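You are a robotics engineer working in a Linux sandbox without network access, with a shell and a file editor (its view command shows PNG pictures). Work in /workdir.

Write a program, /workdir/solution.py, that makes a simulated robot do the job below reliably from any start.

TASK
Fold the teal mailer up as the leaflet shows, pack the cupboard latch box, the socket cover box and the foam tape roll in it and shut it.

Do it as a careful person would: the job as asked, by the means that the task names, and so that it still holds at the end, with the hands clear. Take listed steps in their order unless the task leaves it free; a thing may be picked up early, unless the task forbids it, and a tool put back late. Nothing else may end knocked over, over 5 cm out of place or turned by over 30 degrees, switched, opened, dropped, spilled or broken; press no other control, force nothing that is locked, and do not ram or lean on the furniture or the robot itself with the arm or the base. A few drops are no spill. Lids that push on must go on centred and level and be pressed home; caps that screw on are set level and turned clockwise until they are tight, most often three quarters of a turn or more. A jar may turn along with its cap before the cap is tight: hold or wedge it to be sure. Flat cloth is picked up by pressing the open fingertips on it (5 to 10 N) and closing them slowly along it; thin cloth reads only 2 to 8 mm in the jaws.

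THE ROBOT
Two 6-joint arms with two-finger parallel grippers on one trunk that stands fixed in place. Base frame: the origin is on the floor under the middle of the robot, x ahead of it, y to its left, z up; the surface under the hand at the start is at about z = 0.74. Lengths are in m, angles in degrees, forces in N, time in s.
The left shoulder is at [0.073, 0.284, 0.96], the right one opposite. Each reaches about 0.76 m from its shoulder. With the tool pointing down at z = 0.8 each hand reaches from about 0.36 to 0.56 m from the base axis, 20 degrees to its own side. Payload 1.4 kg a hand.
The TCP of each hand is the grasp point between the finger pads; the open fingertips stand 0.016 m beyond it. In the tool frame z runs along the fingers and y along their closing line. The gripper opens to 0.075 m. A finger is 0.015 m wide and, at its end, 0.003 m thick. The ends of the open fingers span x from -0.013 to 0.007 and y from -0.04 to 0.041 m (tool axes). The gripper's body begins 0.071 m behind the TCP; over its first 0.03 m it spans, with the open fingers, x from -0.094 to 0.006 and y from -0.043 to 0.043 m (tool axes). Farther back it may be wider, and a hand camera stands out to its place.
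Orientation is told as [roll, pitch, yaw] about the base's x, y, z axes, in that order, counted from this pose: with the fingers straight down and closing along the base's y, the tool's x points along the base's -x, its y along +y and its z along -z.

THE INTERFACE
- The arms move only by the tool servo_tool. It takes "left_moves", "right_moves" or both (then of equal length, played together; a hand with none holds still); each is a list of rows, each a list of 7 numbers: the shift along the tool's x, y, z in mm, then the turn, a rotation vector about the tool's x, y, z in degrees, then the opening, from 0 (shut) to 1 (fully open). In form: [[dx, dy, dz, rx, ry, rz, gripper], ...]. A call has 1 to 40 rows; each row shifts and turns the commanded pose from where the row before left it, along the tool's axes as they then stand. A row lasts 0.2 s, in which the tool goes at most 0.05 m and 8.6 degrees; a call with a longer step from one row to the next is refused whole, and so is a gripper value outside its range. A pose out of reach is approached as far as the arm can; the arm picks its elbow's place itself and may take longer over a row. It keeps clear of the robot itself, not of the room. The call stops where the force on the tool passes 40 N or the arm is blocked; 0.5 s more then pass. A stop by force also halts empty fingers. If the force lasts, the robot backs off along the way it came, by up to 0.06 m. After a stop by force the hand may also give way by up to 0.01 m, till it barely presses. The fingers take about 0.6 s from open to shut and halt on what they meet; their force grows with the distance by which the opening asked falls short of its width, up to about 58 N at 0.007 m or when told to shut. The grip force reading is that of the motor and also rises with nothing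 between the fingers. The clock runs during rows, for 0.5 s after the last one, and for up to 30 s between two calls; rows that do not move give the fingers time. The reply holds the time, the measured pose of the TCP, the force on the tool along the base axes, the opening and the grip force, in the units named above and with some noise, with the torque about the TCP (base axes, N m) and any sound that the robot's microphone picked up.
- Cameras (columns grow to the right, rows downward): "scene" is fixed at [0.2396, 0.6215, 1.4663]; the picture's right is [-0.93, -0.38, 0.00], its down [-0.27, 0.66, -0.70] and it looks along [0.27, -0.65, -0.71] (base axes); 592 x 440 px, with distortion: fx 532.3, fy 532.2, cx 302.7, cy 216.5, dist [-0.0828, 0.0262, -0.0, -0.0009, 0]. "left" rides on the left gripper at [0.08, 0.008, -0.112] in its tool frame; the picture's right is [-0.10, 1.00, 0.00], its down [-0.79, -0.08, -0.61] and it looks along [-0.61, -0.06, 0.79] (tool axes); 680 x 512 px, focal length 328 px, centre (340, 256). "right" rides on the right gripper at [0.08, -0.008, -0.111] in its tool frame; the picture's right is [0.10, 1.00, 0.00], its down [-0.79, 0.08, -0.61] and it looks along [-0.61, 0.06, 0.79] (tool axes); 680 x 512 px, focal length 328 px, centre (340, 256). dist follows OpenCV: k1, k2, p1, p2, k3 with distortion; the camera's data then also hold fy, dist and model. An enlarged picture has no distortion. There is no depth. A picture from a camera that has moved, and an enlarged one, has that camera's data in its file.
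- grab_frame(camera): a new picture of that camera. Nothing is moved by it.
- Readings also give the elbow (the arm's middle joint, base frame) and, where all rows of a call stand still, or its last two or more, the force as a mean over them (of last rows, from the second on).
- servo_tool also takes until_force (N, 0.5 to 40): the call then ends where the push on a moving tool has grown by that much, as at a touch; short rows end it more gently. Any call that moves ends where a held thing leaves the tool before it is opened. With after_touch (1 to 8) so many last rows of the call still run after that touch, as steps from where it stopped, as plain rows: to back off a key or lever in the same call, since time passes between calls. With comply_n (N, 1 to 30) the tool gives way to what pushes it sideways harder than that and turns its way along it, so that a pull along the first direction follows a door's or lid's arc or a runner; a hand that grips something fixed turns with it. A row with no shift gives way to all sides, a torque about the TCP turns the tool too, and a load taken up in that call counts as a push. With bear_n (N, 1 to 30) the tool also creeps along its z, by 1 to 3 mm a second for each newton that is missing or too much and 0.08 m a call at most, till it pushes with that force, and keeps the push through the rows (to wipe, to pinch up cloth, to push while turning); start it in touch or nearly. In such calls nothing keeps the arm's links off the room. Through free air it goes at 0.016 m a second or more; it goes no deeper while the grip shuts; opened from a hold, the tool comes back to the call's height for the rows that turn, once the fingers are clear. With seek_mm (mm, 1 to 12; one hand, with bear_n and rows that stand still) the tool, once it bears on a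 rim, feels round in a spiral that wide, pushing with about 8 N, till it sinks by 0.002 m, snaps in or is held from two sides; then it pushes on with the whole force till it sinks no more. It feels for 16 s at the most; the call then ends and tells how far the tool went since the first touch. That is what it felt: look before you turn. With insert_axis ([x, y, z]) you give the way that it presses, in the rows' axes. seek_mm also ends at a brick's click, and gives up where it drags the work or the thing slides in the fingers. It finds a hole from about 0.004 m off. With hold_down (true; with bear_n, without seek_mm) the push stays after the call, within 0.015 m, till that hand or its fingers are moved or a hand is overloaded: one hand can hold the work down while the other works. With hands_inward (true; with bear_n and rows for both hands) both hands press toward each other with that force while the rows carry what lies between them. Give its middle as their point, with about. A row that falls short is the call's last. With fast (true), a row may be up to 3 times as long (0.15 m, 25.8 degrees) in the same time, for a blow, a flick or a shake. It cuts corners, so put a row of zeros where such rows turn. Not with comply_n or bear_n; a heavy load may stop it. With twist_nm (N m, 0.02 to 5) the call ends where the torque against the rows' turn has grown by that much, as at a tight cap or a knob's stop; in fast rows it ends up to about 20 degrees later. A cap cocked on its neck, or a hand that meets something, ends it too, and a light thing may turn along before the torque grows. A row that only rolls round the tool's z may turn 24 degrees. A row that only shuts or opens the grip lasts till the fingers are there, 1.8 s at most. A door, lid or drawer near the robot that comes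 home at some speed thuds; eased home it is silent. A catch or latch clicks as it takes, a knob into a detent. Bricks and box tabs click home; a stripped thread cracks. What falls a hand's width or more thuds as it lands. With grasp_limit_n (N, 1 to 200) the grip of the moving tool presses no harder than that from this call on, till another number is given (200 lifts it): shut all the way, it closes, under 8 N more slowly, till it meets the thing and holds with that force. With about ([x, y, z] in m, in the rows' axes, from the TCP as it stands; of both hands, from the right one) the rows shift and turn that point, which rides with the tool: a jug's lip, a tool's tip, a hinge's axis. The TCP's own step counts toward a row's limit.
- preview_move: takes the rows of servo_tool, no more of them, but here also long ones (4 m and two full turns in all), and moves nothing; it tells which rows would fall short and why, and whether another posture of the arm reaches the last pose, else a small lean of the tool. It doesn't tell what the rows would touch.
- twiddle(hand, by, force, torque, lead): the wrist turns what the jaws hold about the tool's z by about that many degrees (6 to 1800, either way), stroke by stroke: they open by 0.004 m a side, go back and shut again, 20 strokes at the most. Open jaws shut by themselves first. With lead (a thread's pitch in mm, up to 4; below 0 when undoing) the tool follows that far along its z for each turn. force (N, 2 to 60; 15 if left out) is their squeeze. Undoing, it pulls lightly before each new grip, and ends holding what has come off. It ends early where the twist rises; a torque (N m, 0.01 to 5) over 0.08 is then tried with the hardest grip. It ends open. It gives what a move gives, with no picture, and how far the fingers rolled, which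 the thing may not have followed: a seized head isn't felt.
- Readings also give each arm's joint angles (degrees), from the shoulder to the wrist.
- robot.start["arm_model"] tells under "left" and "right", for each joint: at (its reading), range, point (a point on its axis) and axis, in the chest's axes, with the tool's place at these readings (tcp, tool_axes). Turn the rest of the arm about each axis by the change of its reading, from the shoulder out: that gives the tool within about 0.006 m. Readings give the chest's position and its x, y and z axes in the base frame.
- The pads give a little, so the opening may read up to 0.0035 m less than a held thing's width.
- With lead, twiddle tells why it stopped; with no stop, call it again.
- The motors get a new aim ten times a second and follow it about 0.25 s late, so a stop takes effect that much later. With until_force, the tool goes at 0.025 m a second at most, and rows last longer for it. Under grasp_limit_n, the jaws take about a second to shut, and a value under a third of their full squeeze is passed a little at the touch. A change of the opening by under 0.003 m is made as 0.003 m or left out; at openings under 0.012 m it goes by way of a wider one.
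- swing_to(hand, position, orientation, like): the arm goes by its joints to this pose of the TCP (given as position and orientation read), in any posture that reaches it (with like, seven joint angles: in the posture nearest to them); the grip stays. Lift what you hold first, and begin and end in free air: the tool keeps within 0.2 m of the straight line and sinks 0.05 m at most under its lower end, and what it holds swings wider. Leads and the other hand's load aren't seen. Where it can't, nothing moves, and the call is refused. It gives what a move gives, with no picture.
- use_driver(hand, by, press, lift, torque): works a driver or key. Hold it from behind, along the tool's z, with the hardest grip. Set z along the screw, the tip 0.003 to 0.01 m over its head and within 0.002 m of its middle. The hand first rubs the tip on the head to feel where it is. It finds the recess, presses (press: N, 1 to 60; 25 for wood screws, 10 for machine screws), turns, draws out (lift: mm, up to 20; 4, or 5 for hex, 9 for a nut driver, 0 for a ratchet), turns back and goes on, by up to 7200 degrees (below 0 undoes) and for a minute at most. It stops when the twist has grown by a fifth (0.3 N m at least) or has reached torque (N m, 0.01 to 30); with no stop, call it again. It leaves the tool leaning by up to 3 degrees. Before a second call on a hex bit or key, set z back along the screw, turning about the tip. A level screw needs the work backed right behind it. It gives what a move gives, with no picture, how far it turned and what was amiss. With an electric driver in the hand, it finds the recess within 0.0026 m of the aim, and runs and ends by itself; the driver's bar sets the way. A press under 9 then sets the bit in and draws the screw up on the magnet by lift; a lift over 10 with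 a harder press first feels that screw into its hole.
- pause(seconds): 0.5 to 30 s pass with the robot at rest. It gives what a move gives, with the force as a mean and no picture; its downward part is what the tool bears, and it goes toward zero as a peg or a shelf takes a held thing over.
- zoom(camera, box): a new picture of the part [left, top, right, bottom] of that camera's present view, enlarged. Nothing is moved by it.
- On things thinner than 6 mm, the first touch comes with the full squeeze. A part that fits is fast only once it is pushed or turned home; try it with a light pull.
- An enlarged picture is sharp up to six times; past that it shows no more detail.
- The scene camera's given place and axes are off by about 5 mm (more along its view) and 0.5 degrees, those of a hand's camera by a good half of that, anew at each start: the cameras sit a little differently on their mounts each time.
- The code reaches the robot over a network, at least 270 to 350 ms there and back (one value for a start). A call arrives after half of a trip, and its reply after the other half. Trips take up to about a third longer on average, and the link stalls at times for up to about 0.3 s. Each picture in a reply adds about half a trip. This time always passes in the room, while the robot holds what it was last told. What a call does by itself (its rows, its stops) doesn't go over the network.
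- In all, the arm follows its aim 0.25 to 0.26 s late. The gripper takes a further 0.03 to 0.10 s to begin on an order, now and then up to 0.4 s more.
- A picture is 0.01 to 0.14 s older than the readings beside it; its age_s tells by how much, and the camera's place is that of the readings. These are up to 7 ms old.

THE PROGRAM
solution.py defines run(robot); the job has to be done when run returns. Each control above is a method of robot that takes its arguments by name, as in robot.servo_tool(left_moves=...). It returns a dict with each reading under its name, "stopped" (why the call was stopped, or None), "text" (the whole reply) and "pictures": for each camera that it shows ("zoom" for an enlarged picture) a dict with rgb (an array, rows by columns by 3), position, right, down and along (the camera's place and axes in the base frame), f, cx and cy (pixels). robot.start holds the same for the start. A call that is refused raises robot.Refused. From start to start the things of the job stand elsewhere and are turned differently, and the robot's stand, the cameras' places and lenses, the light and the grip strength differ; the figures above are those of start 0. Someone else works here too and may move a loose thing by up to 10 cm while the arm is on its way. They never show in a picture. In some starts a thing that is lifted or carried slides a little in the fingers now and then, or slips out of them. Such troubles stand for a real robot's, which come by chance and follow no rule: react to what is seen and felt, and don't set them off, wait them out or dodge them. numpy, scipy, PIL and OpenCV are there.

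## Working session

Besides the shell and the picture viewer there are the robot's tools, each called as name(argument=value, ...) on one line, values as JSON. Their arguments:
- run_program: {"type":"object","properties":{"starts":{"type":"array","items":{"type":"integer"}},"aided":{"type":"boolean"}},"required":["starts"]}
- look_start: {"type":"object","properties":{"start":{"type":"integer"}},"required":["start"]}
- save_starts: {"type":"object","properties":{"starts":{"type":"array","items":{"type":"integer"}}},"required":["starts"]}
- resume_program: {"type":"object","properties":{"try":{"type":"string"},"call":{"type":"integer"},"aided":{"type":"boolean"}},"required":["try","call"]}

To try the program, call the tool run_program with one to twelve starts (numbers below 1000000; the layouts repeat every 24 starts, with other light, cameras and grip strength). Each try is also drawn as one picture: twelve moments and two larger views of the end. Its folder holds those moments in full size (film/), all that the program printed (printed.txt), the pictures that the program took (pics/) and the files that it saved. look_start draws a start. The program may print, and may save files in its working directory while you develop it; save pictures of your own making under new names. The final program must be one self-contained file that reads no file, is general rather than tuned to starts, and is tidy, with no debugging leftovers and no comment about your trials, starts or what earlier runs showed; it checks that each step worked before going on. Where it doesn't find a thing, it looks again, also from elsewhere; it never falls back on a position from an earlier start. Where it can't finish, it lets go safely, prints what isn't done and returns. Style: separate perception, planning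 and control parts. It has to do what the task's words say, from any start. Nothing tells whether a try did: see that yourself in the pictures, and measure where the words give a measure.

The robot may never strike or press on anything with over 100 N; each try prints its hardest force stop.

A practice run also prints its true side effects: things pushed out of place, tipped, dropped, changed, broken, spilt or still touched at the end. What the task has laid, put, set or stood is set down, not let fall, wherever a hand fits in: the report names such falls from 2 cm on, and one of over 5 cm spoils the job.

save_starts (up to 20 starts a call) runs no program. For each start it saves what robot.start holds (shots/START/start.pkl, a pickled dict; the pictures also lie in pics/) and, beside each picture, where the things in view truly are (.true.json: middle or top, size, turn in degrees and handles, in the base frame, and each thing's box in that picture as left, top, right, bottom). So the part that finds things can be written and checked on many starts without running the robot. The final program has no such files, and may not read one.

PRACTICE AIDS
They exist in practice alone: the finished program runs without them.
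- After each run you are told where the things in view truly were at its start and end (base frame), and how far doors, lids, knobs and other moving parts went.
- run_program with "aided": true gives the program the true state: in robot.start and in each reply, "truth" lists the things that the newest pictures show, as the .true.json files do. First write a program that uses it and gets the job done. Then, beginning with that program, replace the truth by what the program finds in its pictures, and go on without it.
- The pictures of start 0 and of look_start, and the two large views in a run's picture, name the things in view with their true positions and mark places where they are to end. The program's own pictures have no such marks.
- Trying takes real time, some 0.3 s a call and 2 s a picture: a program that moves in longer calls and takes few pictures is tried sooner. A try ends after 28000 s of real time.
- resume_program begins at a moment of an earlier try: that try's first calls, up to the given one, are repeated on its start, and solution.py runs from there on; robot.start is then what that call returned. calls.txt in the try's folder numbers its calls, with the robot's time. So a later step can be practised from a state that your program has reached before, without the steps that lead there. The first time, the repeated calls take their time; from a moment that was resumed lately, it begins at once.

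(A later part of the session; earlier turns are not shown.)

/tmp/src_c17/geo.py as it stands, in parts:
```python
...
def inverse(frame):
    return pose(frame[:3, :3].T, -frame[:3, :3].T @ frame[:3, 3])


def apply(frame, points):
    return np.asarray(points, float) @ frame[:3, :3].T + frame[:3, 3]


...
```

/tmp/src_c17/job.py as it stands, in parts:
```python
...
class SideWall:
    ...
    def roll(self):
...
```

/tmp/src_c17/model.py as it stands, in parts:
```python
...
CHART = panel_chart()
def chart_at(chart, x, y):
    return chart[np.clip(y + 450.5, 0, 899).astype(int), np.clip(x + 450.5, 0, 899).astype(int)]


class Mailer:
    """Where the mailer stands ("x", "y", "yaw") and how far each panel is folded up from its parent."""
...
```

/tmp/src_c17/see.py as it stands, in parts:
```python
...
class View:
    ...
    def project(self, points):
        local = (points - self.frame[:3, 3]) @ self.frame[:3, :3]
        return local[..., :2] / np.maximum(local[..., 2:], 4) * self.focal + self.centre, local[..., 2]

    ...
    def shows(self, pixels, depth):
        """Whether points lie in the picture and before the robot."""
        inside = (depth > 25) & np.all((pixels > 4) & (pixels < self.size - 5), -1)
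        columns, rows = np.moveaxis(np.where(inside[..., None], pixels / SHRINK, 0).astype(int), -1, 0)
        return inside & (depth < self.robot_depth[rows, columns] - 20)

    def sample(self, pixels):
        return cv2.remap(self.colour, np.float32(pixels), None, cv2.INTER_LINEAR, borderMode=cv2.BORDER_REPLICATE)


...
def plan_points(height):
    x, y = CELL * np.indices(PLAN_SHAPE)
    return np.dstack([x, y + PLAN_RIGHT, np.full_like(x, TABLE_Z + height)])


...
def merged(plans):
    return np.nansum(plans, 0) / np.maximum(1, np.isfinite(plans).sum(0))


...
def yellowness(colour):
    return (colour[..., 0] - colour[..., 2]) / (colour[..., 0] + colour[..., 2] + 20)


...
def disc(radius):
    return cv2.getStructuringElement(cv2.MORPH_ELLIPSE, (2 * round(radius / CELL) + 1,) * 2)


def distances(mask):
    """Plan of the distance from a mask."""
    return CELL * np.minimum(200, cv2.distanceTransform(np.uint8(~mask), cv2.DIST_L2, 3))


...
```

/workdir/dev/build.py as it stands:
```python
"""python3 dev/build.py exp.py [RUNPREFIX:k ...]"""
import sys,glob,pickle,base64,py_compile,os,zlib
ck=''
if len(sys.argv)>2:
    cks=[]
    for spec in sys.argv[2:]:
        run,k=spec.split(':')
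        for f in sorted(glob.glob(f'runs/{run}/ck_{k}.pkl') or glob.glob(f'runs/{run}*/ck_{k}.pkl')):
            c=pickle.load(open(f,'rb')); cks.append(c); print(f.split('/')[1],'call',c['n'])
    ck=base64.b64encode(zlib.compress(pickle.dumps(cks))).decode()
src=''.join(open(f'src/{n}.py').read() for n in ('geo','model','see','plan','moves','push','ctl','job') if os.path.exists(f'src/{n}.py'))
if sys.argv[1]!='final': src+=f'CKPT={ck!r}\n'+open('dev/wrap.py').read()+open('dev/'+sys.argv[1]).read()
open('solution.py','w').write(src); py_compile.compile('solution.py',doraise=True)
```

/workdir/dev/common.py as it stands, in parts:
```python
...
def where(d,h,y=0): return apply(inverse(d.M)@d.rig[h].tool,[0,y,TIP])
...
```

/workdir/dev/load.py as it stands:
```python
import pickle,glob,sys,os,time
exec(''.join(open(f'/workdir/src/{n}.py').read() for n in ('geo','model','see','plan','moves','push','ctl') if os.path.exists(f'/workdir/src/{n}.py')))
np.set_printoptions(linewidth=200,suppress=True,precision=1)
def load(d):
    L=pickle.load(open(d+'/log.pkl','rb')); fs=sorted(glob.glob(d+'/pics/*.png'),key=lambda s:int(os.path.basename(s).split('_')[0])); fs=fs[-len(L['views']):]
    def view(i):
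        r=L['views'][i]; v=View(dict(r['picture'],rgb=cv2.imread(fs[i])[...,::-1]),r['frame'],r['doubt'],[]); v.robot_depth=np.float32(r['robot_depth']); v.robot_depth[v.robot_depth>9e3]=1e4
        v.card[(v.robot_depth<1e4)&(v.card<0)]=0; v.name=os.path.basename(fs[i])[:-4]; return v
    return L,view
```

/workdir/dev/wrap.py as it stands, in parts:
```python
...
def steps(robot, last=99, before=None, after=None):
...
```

```bash
cd /workdir; cat > /tmp/tb3.py <<'E'
exec(open('/workdir/dev/load.py').read())
D=pickle.load(open('/tmp/tables.pkl','rb')); P={}
for (run,st),e in D.items():
    pl=[];ok=[]
    for v in e['views']:
        v.colour=np.float32(v.colour); px,de=v.project(plan_points(0)); pl.append(np.uint8(v.sample(px)+.5)); ok.append(v.shows(px,de)); v.colour=None
    P[st]=dict(rgb=np.array(pl),ok=np.array(ok),cal=e['cal'],blank=e['blank'],run=run)
pickle.dump(P,open('/tmp/plans.pkl','wb'))
E
python3 /tmp/tb3.py; rm /tmp/tables.pkl
cat > /tmp/tb4.py <<'E'
exec(open('/workdir/dev/load.py').read())
import warnings; warnings.simplefilter('ignore')
P=pickle.load(open('/tmp/plans.pkl','rb'))
R=[-658,-612,-604,-657,-604,-560,-608,-656,-612,-556,-608,-560,-606,-610,-658,-506,-508,-606,-708,-560,-658,-560,-606,-508]
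x,y,_=np.moveaxis(plan_points(0),-1,0)
for st in sorted(P,key=lambda s:(s%24,s)):
    e=P[st]; blank=Mailer(e['blank'])
    plans=np.where(e['ok'],yellowness(np.float32(e['rgb'])),np.nan)
    on_blank = apply(inverse(blank.place), plan_points(0)); from_card = distances(chart_at(CHART, on_blank[..., 0], on_blank[..., 1]) >= 0)
    usual = [np.nanpercentile(np.r_[plan[(15 < from_card) & (from_card < 70)], 0.25], 60) for plan in plans]
    N=np.clip(plans / np.clip(usual, 0.12, 0.45)[:, None, None], 0, 1.3); woody=merged(np.minimum(N,1.1))
    wood = cv2.morphologyEx(np.uint8(woody > 0.64), cv2.MORPH_OPEN, disc(16)) > 0
    front = float(np.percentile(np.where(wood, x, 400).min(0)[np.abs(y[0]) < 420], 30))
    band = (front + 40 < x[:, 0]) & (x[:, 0] < front + 300)
    N=np.where(from_card>15,N,np.nan)[:,band].reshape(-1,350)
    s=f"{st%24:2d} {st:3d}{' ' if e['cal'] else '*'}"
    for sign,true in((-1,R[st%24]),(1,R[st%24]+1156)):
        k=3; d=(np.roll(N,sign*k,1)-np.roll(N,-sign*k,1)); cnt=np.isfinite(d).sum(0); prof=np.where(cnt>25,np.nanmedian(d,0),0); prof[:k]=prof[-k:]=0
        yy=y[0]*sign; near=np.abs(y[0]-true)<30; inside=(yy>380)&(yy<abs(true)-40)
        s+=f" | peak {prof[near].max():.2f} at {y[0][near][prof[near].argmax()]-true:4.0f} n{cnt[near][prof[near].argmax()]:3d} inside {prof[inside].max():.2f}"
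    print(s)
E
python3 /tmp/tb4.py
```

```text
 0   0  | peak 0.88 at   -2 n 80 inside 0.00 | peak 0.80 at    6 n 61 inside 0.01
 0  72  | peak 0.76 at    2 n 50 inside 0.02 | peak 0.72 at    2 n 61 inside 0.00
 0 144  | peak 1.00 at   -6 n 49 inside 0.02 | peak 0.89 at   10 n 63 inside 0.02
 1   1  | peak 0.91 at    0 n 69 inside 0.06 | peak 0.98 at    4 n123 inside 0.01
 1  25  | peak 0.83 at    4 n 83 inside 0.07 | peak 0.97 at   12 n111 inside 0.05
 1 121* | peak 0.83 at   -8 n 62 inside 0.19 | peak 0.76 at   12 n131 inside 0.02
 1 145  | peak 0.91 at    4 n 67 inside 0.01 | peak 0.97 at   12 n110 inside 0.04
 2   2  | peak 0.53 at    4 n132 inside 0.01 | peak 0.99 at   -8 n 75 inside 0.02
 2  26  | peak 0.80 at    0 n135 inside 0.02 | peak 1.07 at   -4 n 65 inside 0.03
 2 146  | peak 0.88 at   -8 n 70 inside 0.01 | peak 1.11 at    4 n 70 inside 0.01
 3   3  | peak 0.95 at    1 n 84 inside 0.01 | peak 0.82 at   -3 n 83 inside 0.00
 3  75  | peak 0.80 at   -3 n 60 inside 0.01 | peak 0.73 at    5 n135 inside -0.00
 3 147  | peak 0.96 at    1 n 70 inside 0.02 | peak 1.00 at   -3 n 84 inside 0.00
 4   4  | peak 0.94 at    4 n 99 inside 0.00 | peak 0.90 at    4 n 85 inside 0.01
 4  28  | peak 1.01 at   -4 n 70 inside 0.01 | peak 0.90 at    0 n 81 inside 0.02
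 4  52  | peak 1.01 at    0 n 65 inside 0.02 | peak 0.90 at   -8 n 66 inside 0.02
 4  76  | peak 1.04 at    4 n 98 inside 0.02 | peak 1.16 at    4 n 68 inside 0.01
 4 148  | peak 1.06 at    4 n 61 inside 0.01 | peak 1.04 at    4 n115 inside 0.01
 5   5  | peak 0.96 at    0 n 68 inside -0.00 | peak 1.08 at    8 n 68 inside 0.00
 5 125* | peak 0.89 at   12 n130 inside 0.00 | peak 0.99 at   -4 n 68 inside 0.01
 5 149  | peak 0.84 at   -8 n101 inside 0.00 | peak 1.17 at    4 n 69 inside 0.00
 6   6  | peak 0.62 at    0 n127 inside 0.00 | peak 0.85 at    4 n 86 inside 0.01
 6  30  | peak 0.89 at    0 n127 inside 0.00 | peak 0.94 at    4 n 59 inside 0.00
 6 126* | peak 0.48 at   12 n126 inside 0.02 | peak 0.68 at   16 n132 inside 0.00
 6 150  | peak 0.80 at    4 n104 inside 0.01 | peak 1.03 at    0 n 65 inside 0.01
 7   7  | peak 0.79 at    0 n 50 inside 0.02 | peak 0.74 at    8 n 83 inside -0.02
 7  79  | peak 0.81 at   -4 n 48 inside 0.03 | peak 0.82 at    8 n 59 inside -0.00
 7 151  | peak 0.75 at   -4 n 62 inside 0.01 | peak 0.68 at   -4 n126 inside -0.00
 8   8  | peak 0.97 at   -4 n 95 inside 0.00 | peak 1.08 at   16 n100 inside -0.00
 8  56  | peak 0.92 at   -4 n 93 inside 0.00 | peak 0.92 at    0 n 69 inside 0.00
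 8 128* | peak 0.49 at   16 n126 inside 0.02 | peak 0.89 at   -4 n 81 inside 0.00
 8 152  | peak 1.10 at   -4 n 64 inside 0.00 | peak 1.01 at   12 n 65 inside 0.00
 9   9  | peak 0.67 at   -8 n129 inside 0.00 | peak 0.87 at   -4 n 68 inside 0.02
 9  33  | peak 1.24 at    4 n 65 inside 0.00 | peak 1.18 at    4 n 77 inside 0.01
 9  57  | peak 0.93 at    4 n101 inside 0.02 | peak 0.89 at    4 n 89 inside 0.03
 9 129* | peak 0.87 at   -8 n125 inside 0.01 | peak 0.96 at  -12 n 92 inside 0.02
 9 153  | peak 0.81 at    0 n129 inside -0.00 | peak 0.91 at   -4 n 57 inside 0.00
10  10  | peak 0.85 at    4 n 66 inside 0.00 | peak 0.96 at    8 n 64 inside 0.05
10  34  | peak 0.85 at    4 n 78 inside 0.01 | peak 0.96 at    4 n127 inside 0.02
10 130* | peak 0.07 at  -16 n124 inside 0.00 | peak 0.93 at    0 n 64 inside 0.02
10 154* | peak 0.83 at    4 n 84 inside 0.02 | peak 0.59 at  -12 n128 inside 0.04
11  11  | peak 1.11 at   -8 n130 inside 0.01 | peak 0.92 at    8 n 71 inside 0.02
11  83  | peak 0.95 at   -4 n 97 inside 0.01 | peak 0.93 at    8 n 83 inside 0.01
11 155* | peak 0.57 at   -4 n132 inside 0.00 | peak 0.97 at  -28 n 65 inside 0.03
12  12  | peak 0.80 at   -6 n 83 inside 0.08 | peak 0.74 at   -6 n136 inside 0.03
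12  36  | peak 0.99 at   -2 n 97 inside 0.09 | peak 0.94 at  -10 n 79 inside 0.07
12  60  | peak 1.03 at  -10 n 90 inside 0.09 | peak 1.01 at   -6 n142 inside 0.01
12 132  | peak 0.84 at    2 n 85 inside 0.12 | peak 1.08 at    6 n 84 inside 0.05
12 156* | peak 0.75 at  -22 n129 inside 0.07 | peak 0.90 at   -6 n 68 inside 0.02
13  13  | peak 0.95 at   -2 n 50 inside 0.00 | peak 0.82 at   10 n 55 inside 0.00
13 133  | peak 0.93 at   -6 n 54 inside 0.02 | peak 0.89 at    6 n 63 inside 0.02
13 157* | peak 0.13 at    2 n115 inside 0.00 | peak 0.82 at    6 n 53 inside 0.00
14  14  | peak 0.89 at   -2 n 58 inside 0.01 | peak 0.86 at   10 n120 inside -0.01
14  38  | peak 0.86 at   -6 n 48 inside 0.00 | peak 0.80 at    6 n 59 inside -0.01
14  62  | peak 0.92 at    2 n 50 inside 0.01 | peak 0.89 at    6 n 60 inside 0.02
14  86  | peak 0.69 at    2 n 87 inside 0.01 | peak 0.85 at    6 n 65 inside 0.00
14 158* | peak 0.33 at  -10 n127 inside 0.01 | peak 0.96 at   -6 n 88 inside 0.03
15  15  | peak 0.72 at    2 n146 inside -0.01 | peak 1.13 at   -6 n 60 inside 0.02
15  87  | peak 0.74 at    6 n149 inside -0.00 | peak 1.13 at  -10 n 58 inside 0.03
15 159* | peak 0.45 at    2 n148 inside -0.01 | peak 0.53 at   26 n 57 inside 0.01
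16  16  | peak 0.82 at   -8 n 59 inside -0.01 | peak 0.94 at    4 n 70 inside 0.01
16 136* | peak 1.01 at    4 n 60 inside -0.00 | peak 0.72 at   12 n109 inside 0.00
16 160* | peak 0.65 at    8 n149 inside -0.01 | peak 0.74 at   12 n122 inside 0.00
17  17  | peak 0.94 at   -6 n 50 inside 0.00 | peak 0.93 at   10 n 66 inside 0.01
17  41  | peak 1.07 at  -10 n102 inside 0.01 | peak 0.97 at   -6 n 70 inside 0.03
17  65  | peak 0.77 at  -10 n111 inside 0.01 | peak 0.93 at    6 n 65 inside 0.01
17  89  | peak 1.01 at  -10 n 50 inside 0.02 | peak 0.75 at    6 n 71 inside 0.02
17 161* | peak 0.91 at   -2 n 50 inside 0.01 | peak 0.64 at    6 n115 inside 0.02
18  18  | peak 0.01 at   24 n 64 inside 0.00 | peak 0.84 at    4 n152 inside 0.01
18  42  | peak 0.01 at   24 n 64 inside 0.02 | peak 0.95 at   -4 n131 inside 0.00
18 138* | peak 0.00 at   28 n128 inside 0.02 | peak 0.93 at   -4 n159 inside 0.01
18 162* | peak 0.01 at   28 n 64 inside 0.01 | peak 0.76 at   -8 n160 inside 0.01
19  19  | peak 1.05 at    0 n 64 inside 0.01 | peak 0.84 at    8 n 82 inside 0.04
19  91  | peak 0.88 at    8 n103 inside 0.01 | peak 0.84 at    0 n 83 inside 0.06
19 163* | peak 0.46 at  -12 n126 inside 0.00 | peak 1.06 at   12 n 58 inside 0.00
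20  20  | peak 0.75 at  -10 n124 inside 0.05 | peak 0.78 at   -2 n 82 inside 0.00
20  44  | peak 0.92 at    6 n 60 inside 0.05 | peak 0.87 at    2 n 85 inside 0.02
20  92  | peak 0.82 at    2 n 79 inside 0.08 | peak 0.83 at   -2 n 85 inside 0.00
20 164* | peak 0.60 at   18 n124 inside 0.27 | peak 0.89 at   -2 n 84 inside 0.02
21  21  | peak 0.98 at    4 n 74 inside 0.01 | peak 1.04 at    4 n 49 inside 0.02
21 141* | peak 0.45 at    4 n122 inside 0.02 | peak 0.87 at    0 n 44 inside 0.02
21 165* | peak 0.62 at   16 n126 inside 0.02 | peak 0.85 at   16 n 45 inside 0.04
22  22  | peak 0.69 at   -2 n 85 inside 0.01 | peak 0.85 at    6 n 53 inside 0.02
22  46  | peak 0.96 at   -6 n 48 inside 0.01 | peak 0.96 at    2 n 61 inside 0.02
22 142* | peak 0.56 at  -10 n115 inside 0.03 | peak 0.89 at   -2 n 49 inside 0.03
23  23  | peak 0.82 at   -8 n 93 inside -0.01 | peak 0.89 at    8 n 93 inside 0.01
23  95  | peak 0.93 at    4 n 81 inside 0.00 | peak 0.91 at    4 n 48 inside 0.05
```

```bash
cd /workdir; cat > /tmp/tb5.py <<'E'
exec(open('/workdir/dev/load.py').read())
import warnings; warnings.simplefilter('ignore')
P=pickle.load(open('/tmp/plans.pkl','rb'))
R=[-658,-612,-604,-657,-604,-560,-608,-656,-612,-556,-608,-560,-606,-610,-658,-506,-508,-606,-708,-560,-658,-560,-606,-508]
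F=[184,282,330,232,232,280,232,182,232,232,232,232,330,184,184,232,180,184,280,232,232,184,184,184]
x,y,_=np.moveaxis(plan_points(0),-1,0)
ims=[]
for st in (159,155,157,163,130,87,125,86,133,57,83,15):
    e=P[st]; blank=Mailer(e['blank']); c=np.float32(e['rgb'])
    on_blank = apply(inverse(blank.place), plan_points(0)); from_card = distances(chart_at(CHART, on_blank[..., 0], on_blank[..., 1]) >= 0)
    ring=(15 < from_card) & (from_card < 70); row=[]
    for k,m in enumerate((yellowness(c),(c[...,0]-c[...,1])/(c[...,0]+c[...,1]+20))):
        plans=np.where(e['ok'],m,np.nan); usual=np.array([np.nanpercentile(plan[ring],60) for plan in plans])
        if k==0:
            u=np.clip(np.nan_to_num(usual,nan=.25),.12,.45); row.append(merged(np.clip(plans/u[:,None,None],0,1.1))*230)
        print(st,(100*usual).round(),end=' ')
        d=plans-usual[:,None,None]; row.append(np.where(np.isfinite(d).any(0),220+merged(d)*(900,2200)[k],0))
    print()
    ims.append(np.hstack([r[::-1,::-1] for r in row]))
im=np.hstack([np.vstack(ims[:6]),np.vstack(ims[6:])]); cv2.imwrite('dev/a.png',cv2.resize(np.uint8(np.clip(im,0,255)),None,fx=.8,fy=.8))
E
python3 /tmp/tb5.py
```

```text
159 [27. 28. 28. 26. 28. 27. 28.] 159 [10. 10. 10. 10. 11. 11. 11.] 
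155 [ 5. 23. 22. 23. 24. 24. 24.] 155 [1. 7. 7. 7. 8. 8. 8.] 
157 [10. 26. 26. 26. 19. 19. 19.] 157 [4. 9. 9. 9. 5. 5. 5.] 
163 [ 6. 22. 21. 22. 20. 19. 20.] 163 [3. 8. 8. 8. 7. 7. 8.] 
130 [ 0. 25. 24. 24. 25. 24. 23.] 130 [-1.  8.  8.  8.  8.  8.  8.] 
87 [20. 19. 19. 17. 25. 24. 24.] 87 [5. 4. 4. 4. 8. 8. 8.] 
125 [21. 25. 23. 23. 17. 16. 16.] 125 [8. 9. 9. 9. 5. 5. 5.] 
86 [23. 22. 22. nan 28. 28. 27.] 86 [ 8.  6.  6. nan 10. 10. 10.] 
133 [31. 26. 25. 25. 24. 24. 24.] 133 [11.  9.  8.  9.  7.  7.  7.] 
57 [28. 26. 27. 26. 26. 27. 25.] 57 [9. 9. 9. 9. 8. 9. 8.] 
83 [25. 25. 23. 24. 23. 23. 22.] 83 [10.  9.  8.  9.  8.  8.  8.] 
15 [21. 22. 22. 21. 25. 24. 24.] 15 [6. 6. 6. 6. 8. 8. 8.] 
```

View /workdir/dev/a.png

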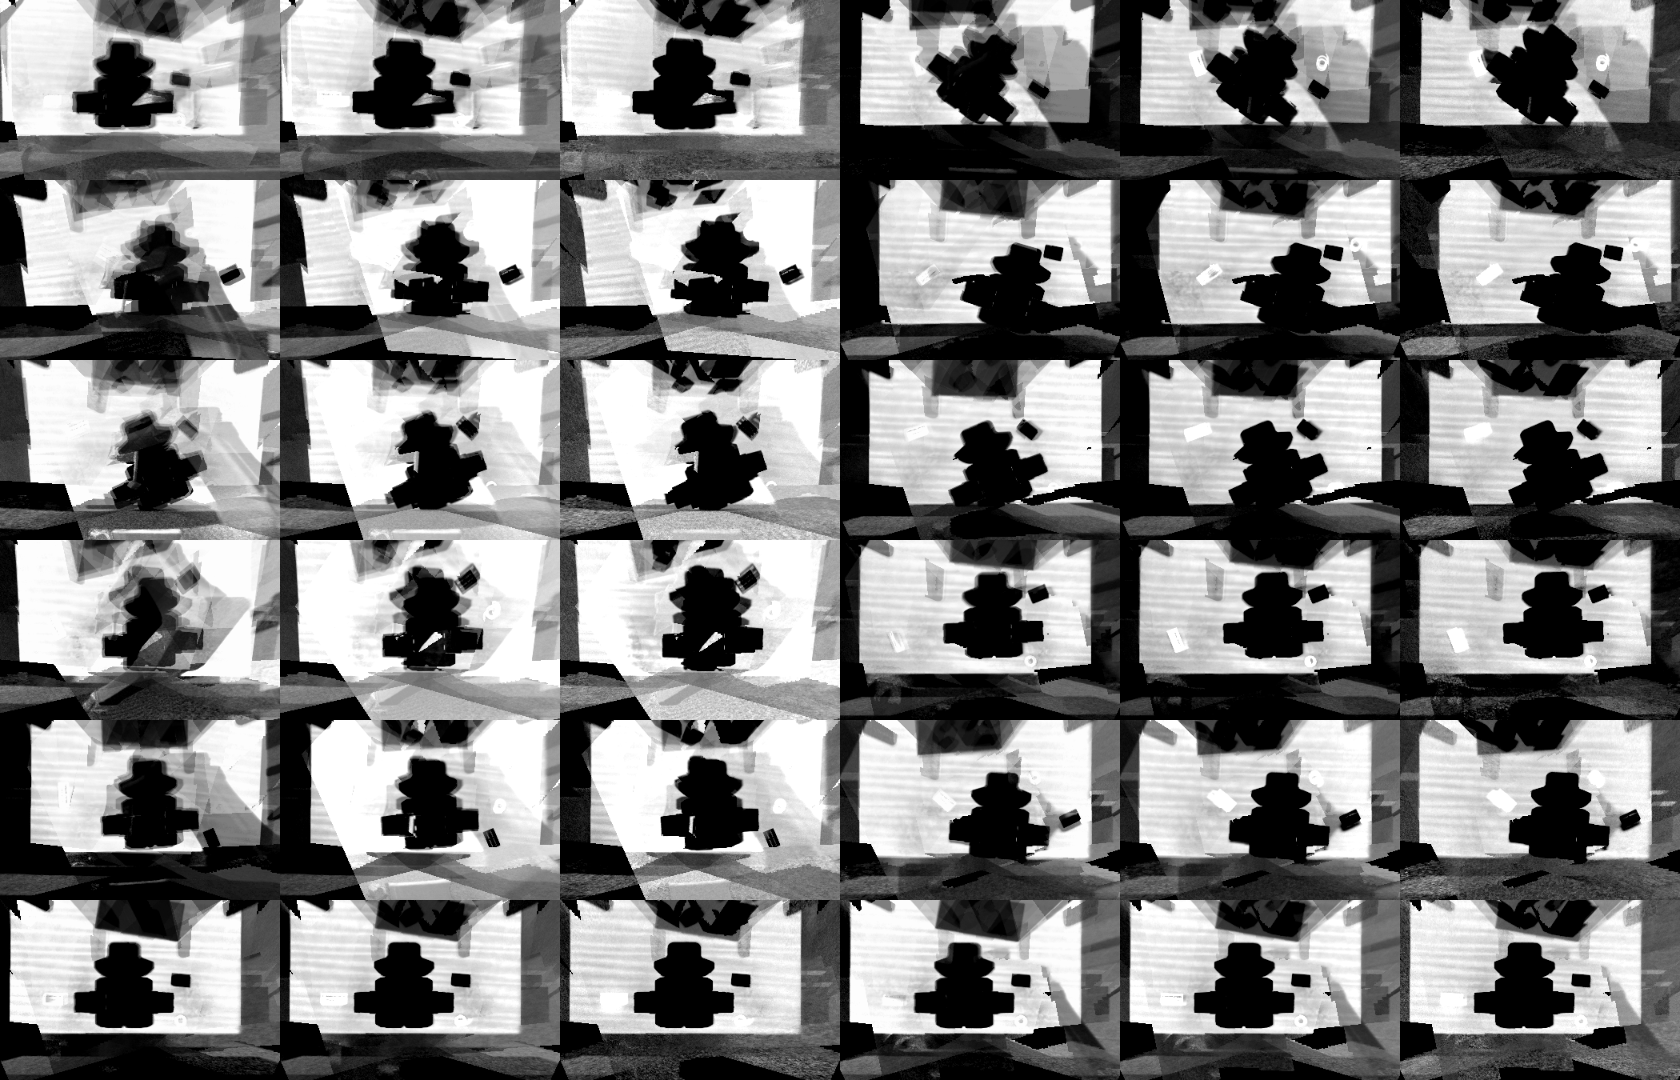

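```bash
cd /workdir; cp solution.py /tmp/final_083.py; sed -n '/^def steps/,$p' dev/wrap.py; cat > dev/e8.py <<'E'
def run(robot):
    steps(robot, last=1)
    t = JOB.rig.room.table; print('table', t.front, t.right, t.left)
E
python3 dev/build.py e8.py
```

```text
def steps(robot, last=99, before=None, after=None):
    global STEP, JOB
    job, first = begin(robot); JOB = job
    if MOCK: first = PREPARE(job, first)
    try:
        for STEP, (what, step) in list(enumerate(job.steps()))[first:last + 1]:
            say('==', STEP, what)
            if before: before(job, STEP)
            job.attempt(step); checkpoint(job, STEP + 1)
            if STEP == 0 and 'teal mailer' in ROBOT.truth: T = true_values(ROBOT.truth); say('blank err', [round(float(wrap(job.rig.room.mailer[k] - T[k])), 1) for k in ('x', 'y', 'yaw')])
        if after: after(job)
        say('DONE', loud=True)
    except Exception as e: say('FAILED in', STEP, '' if isinstance(e, (Trouble, Enough)) else traceback.format_exc()[-700:], loud=True)
    if not MOCK:
        open('log.txt', 'w').write('\n'.join(LINES) + '\n'); pickle.dump(dict(calls=CALLS, views=VIEWS, looks=LOOKS, truth=ROBOT.truth), open('log.pkl', 'wb'))
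```

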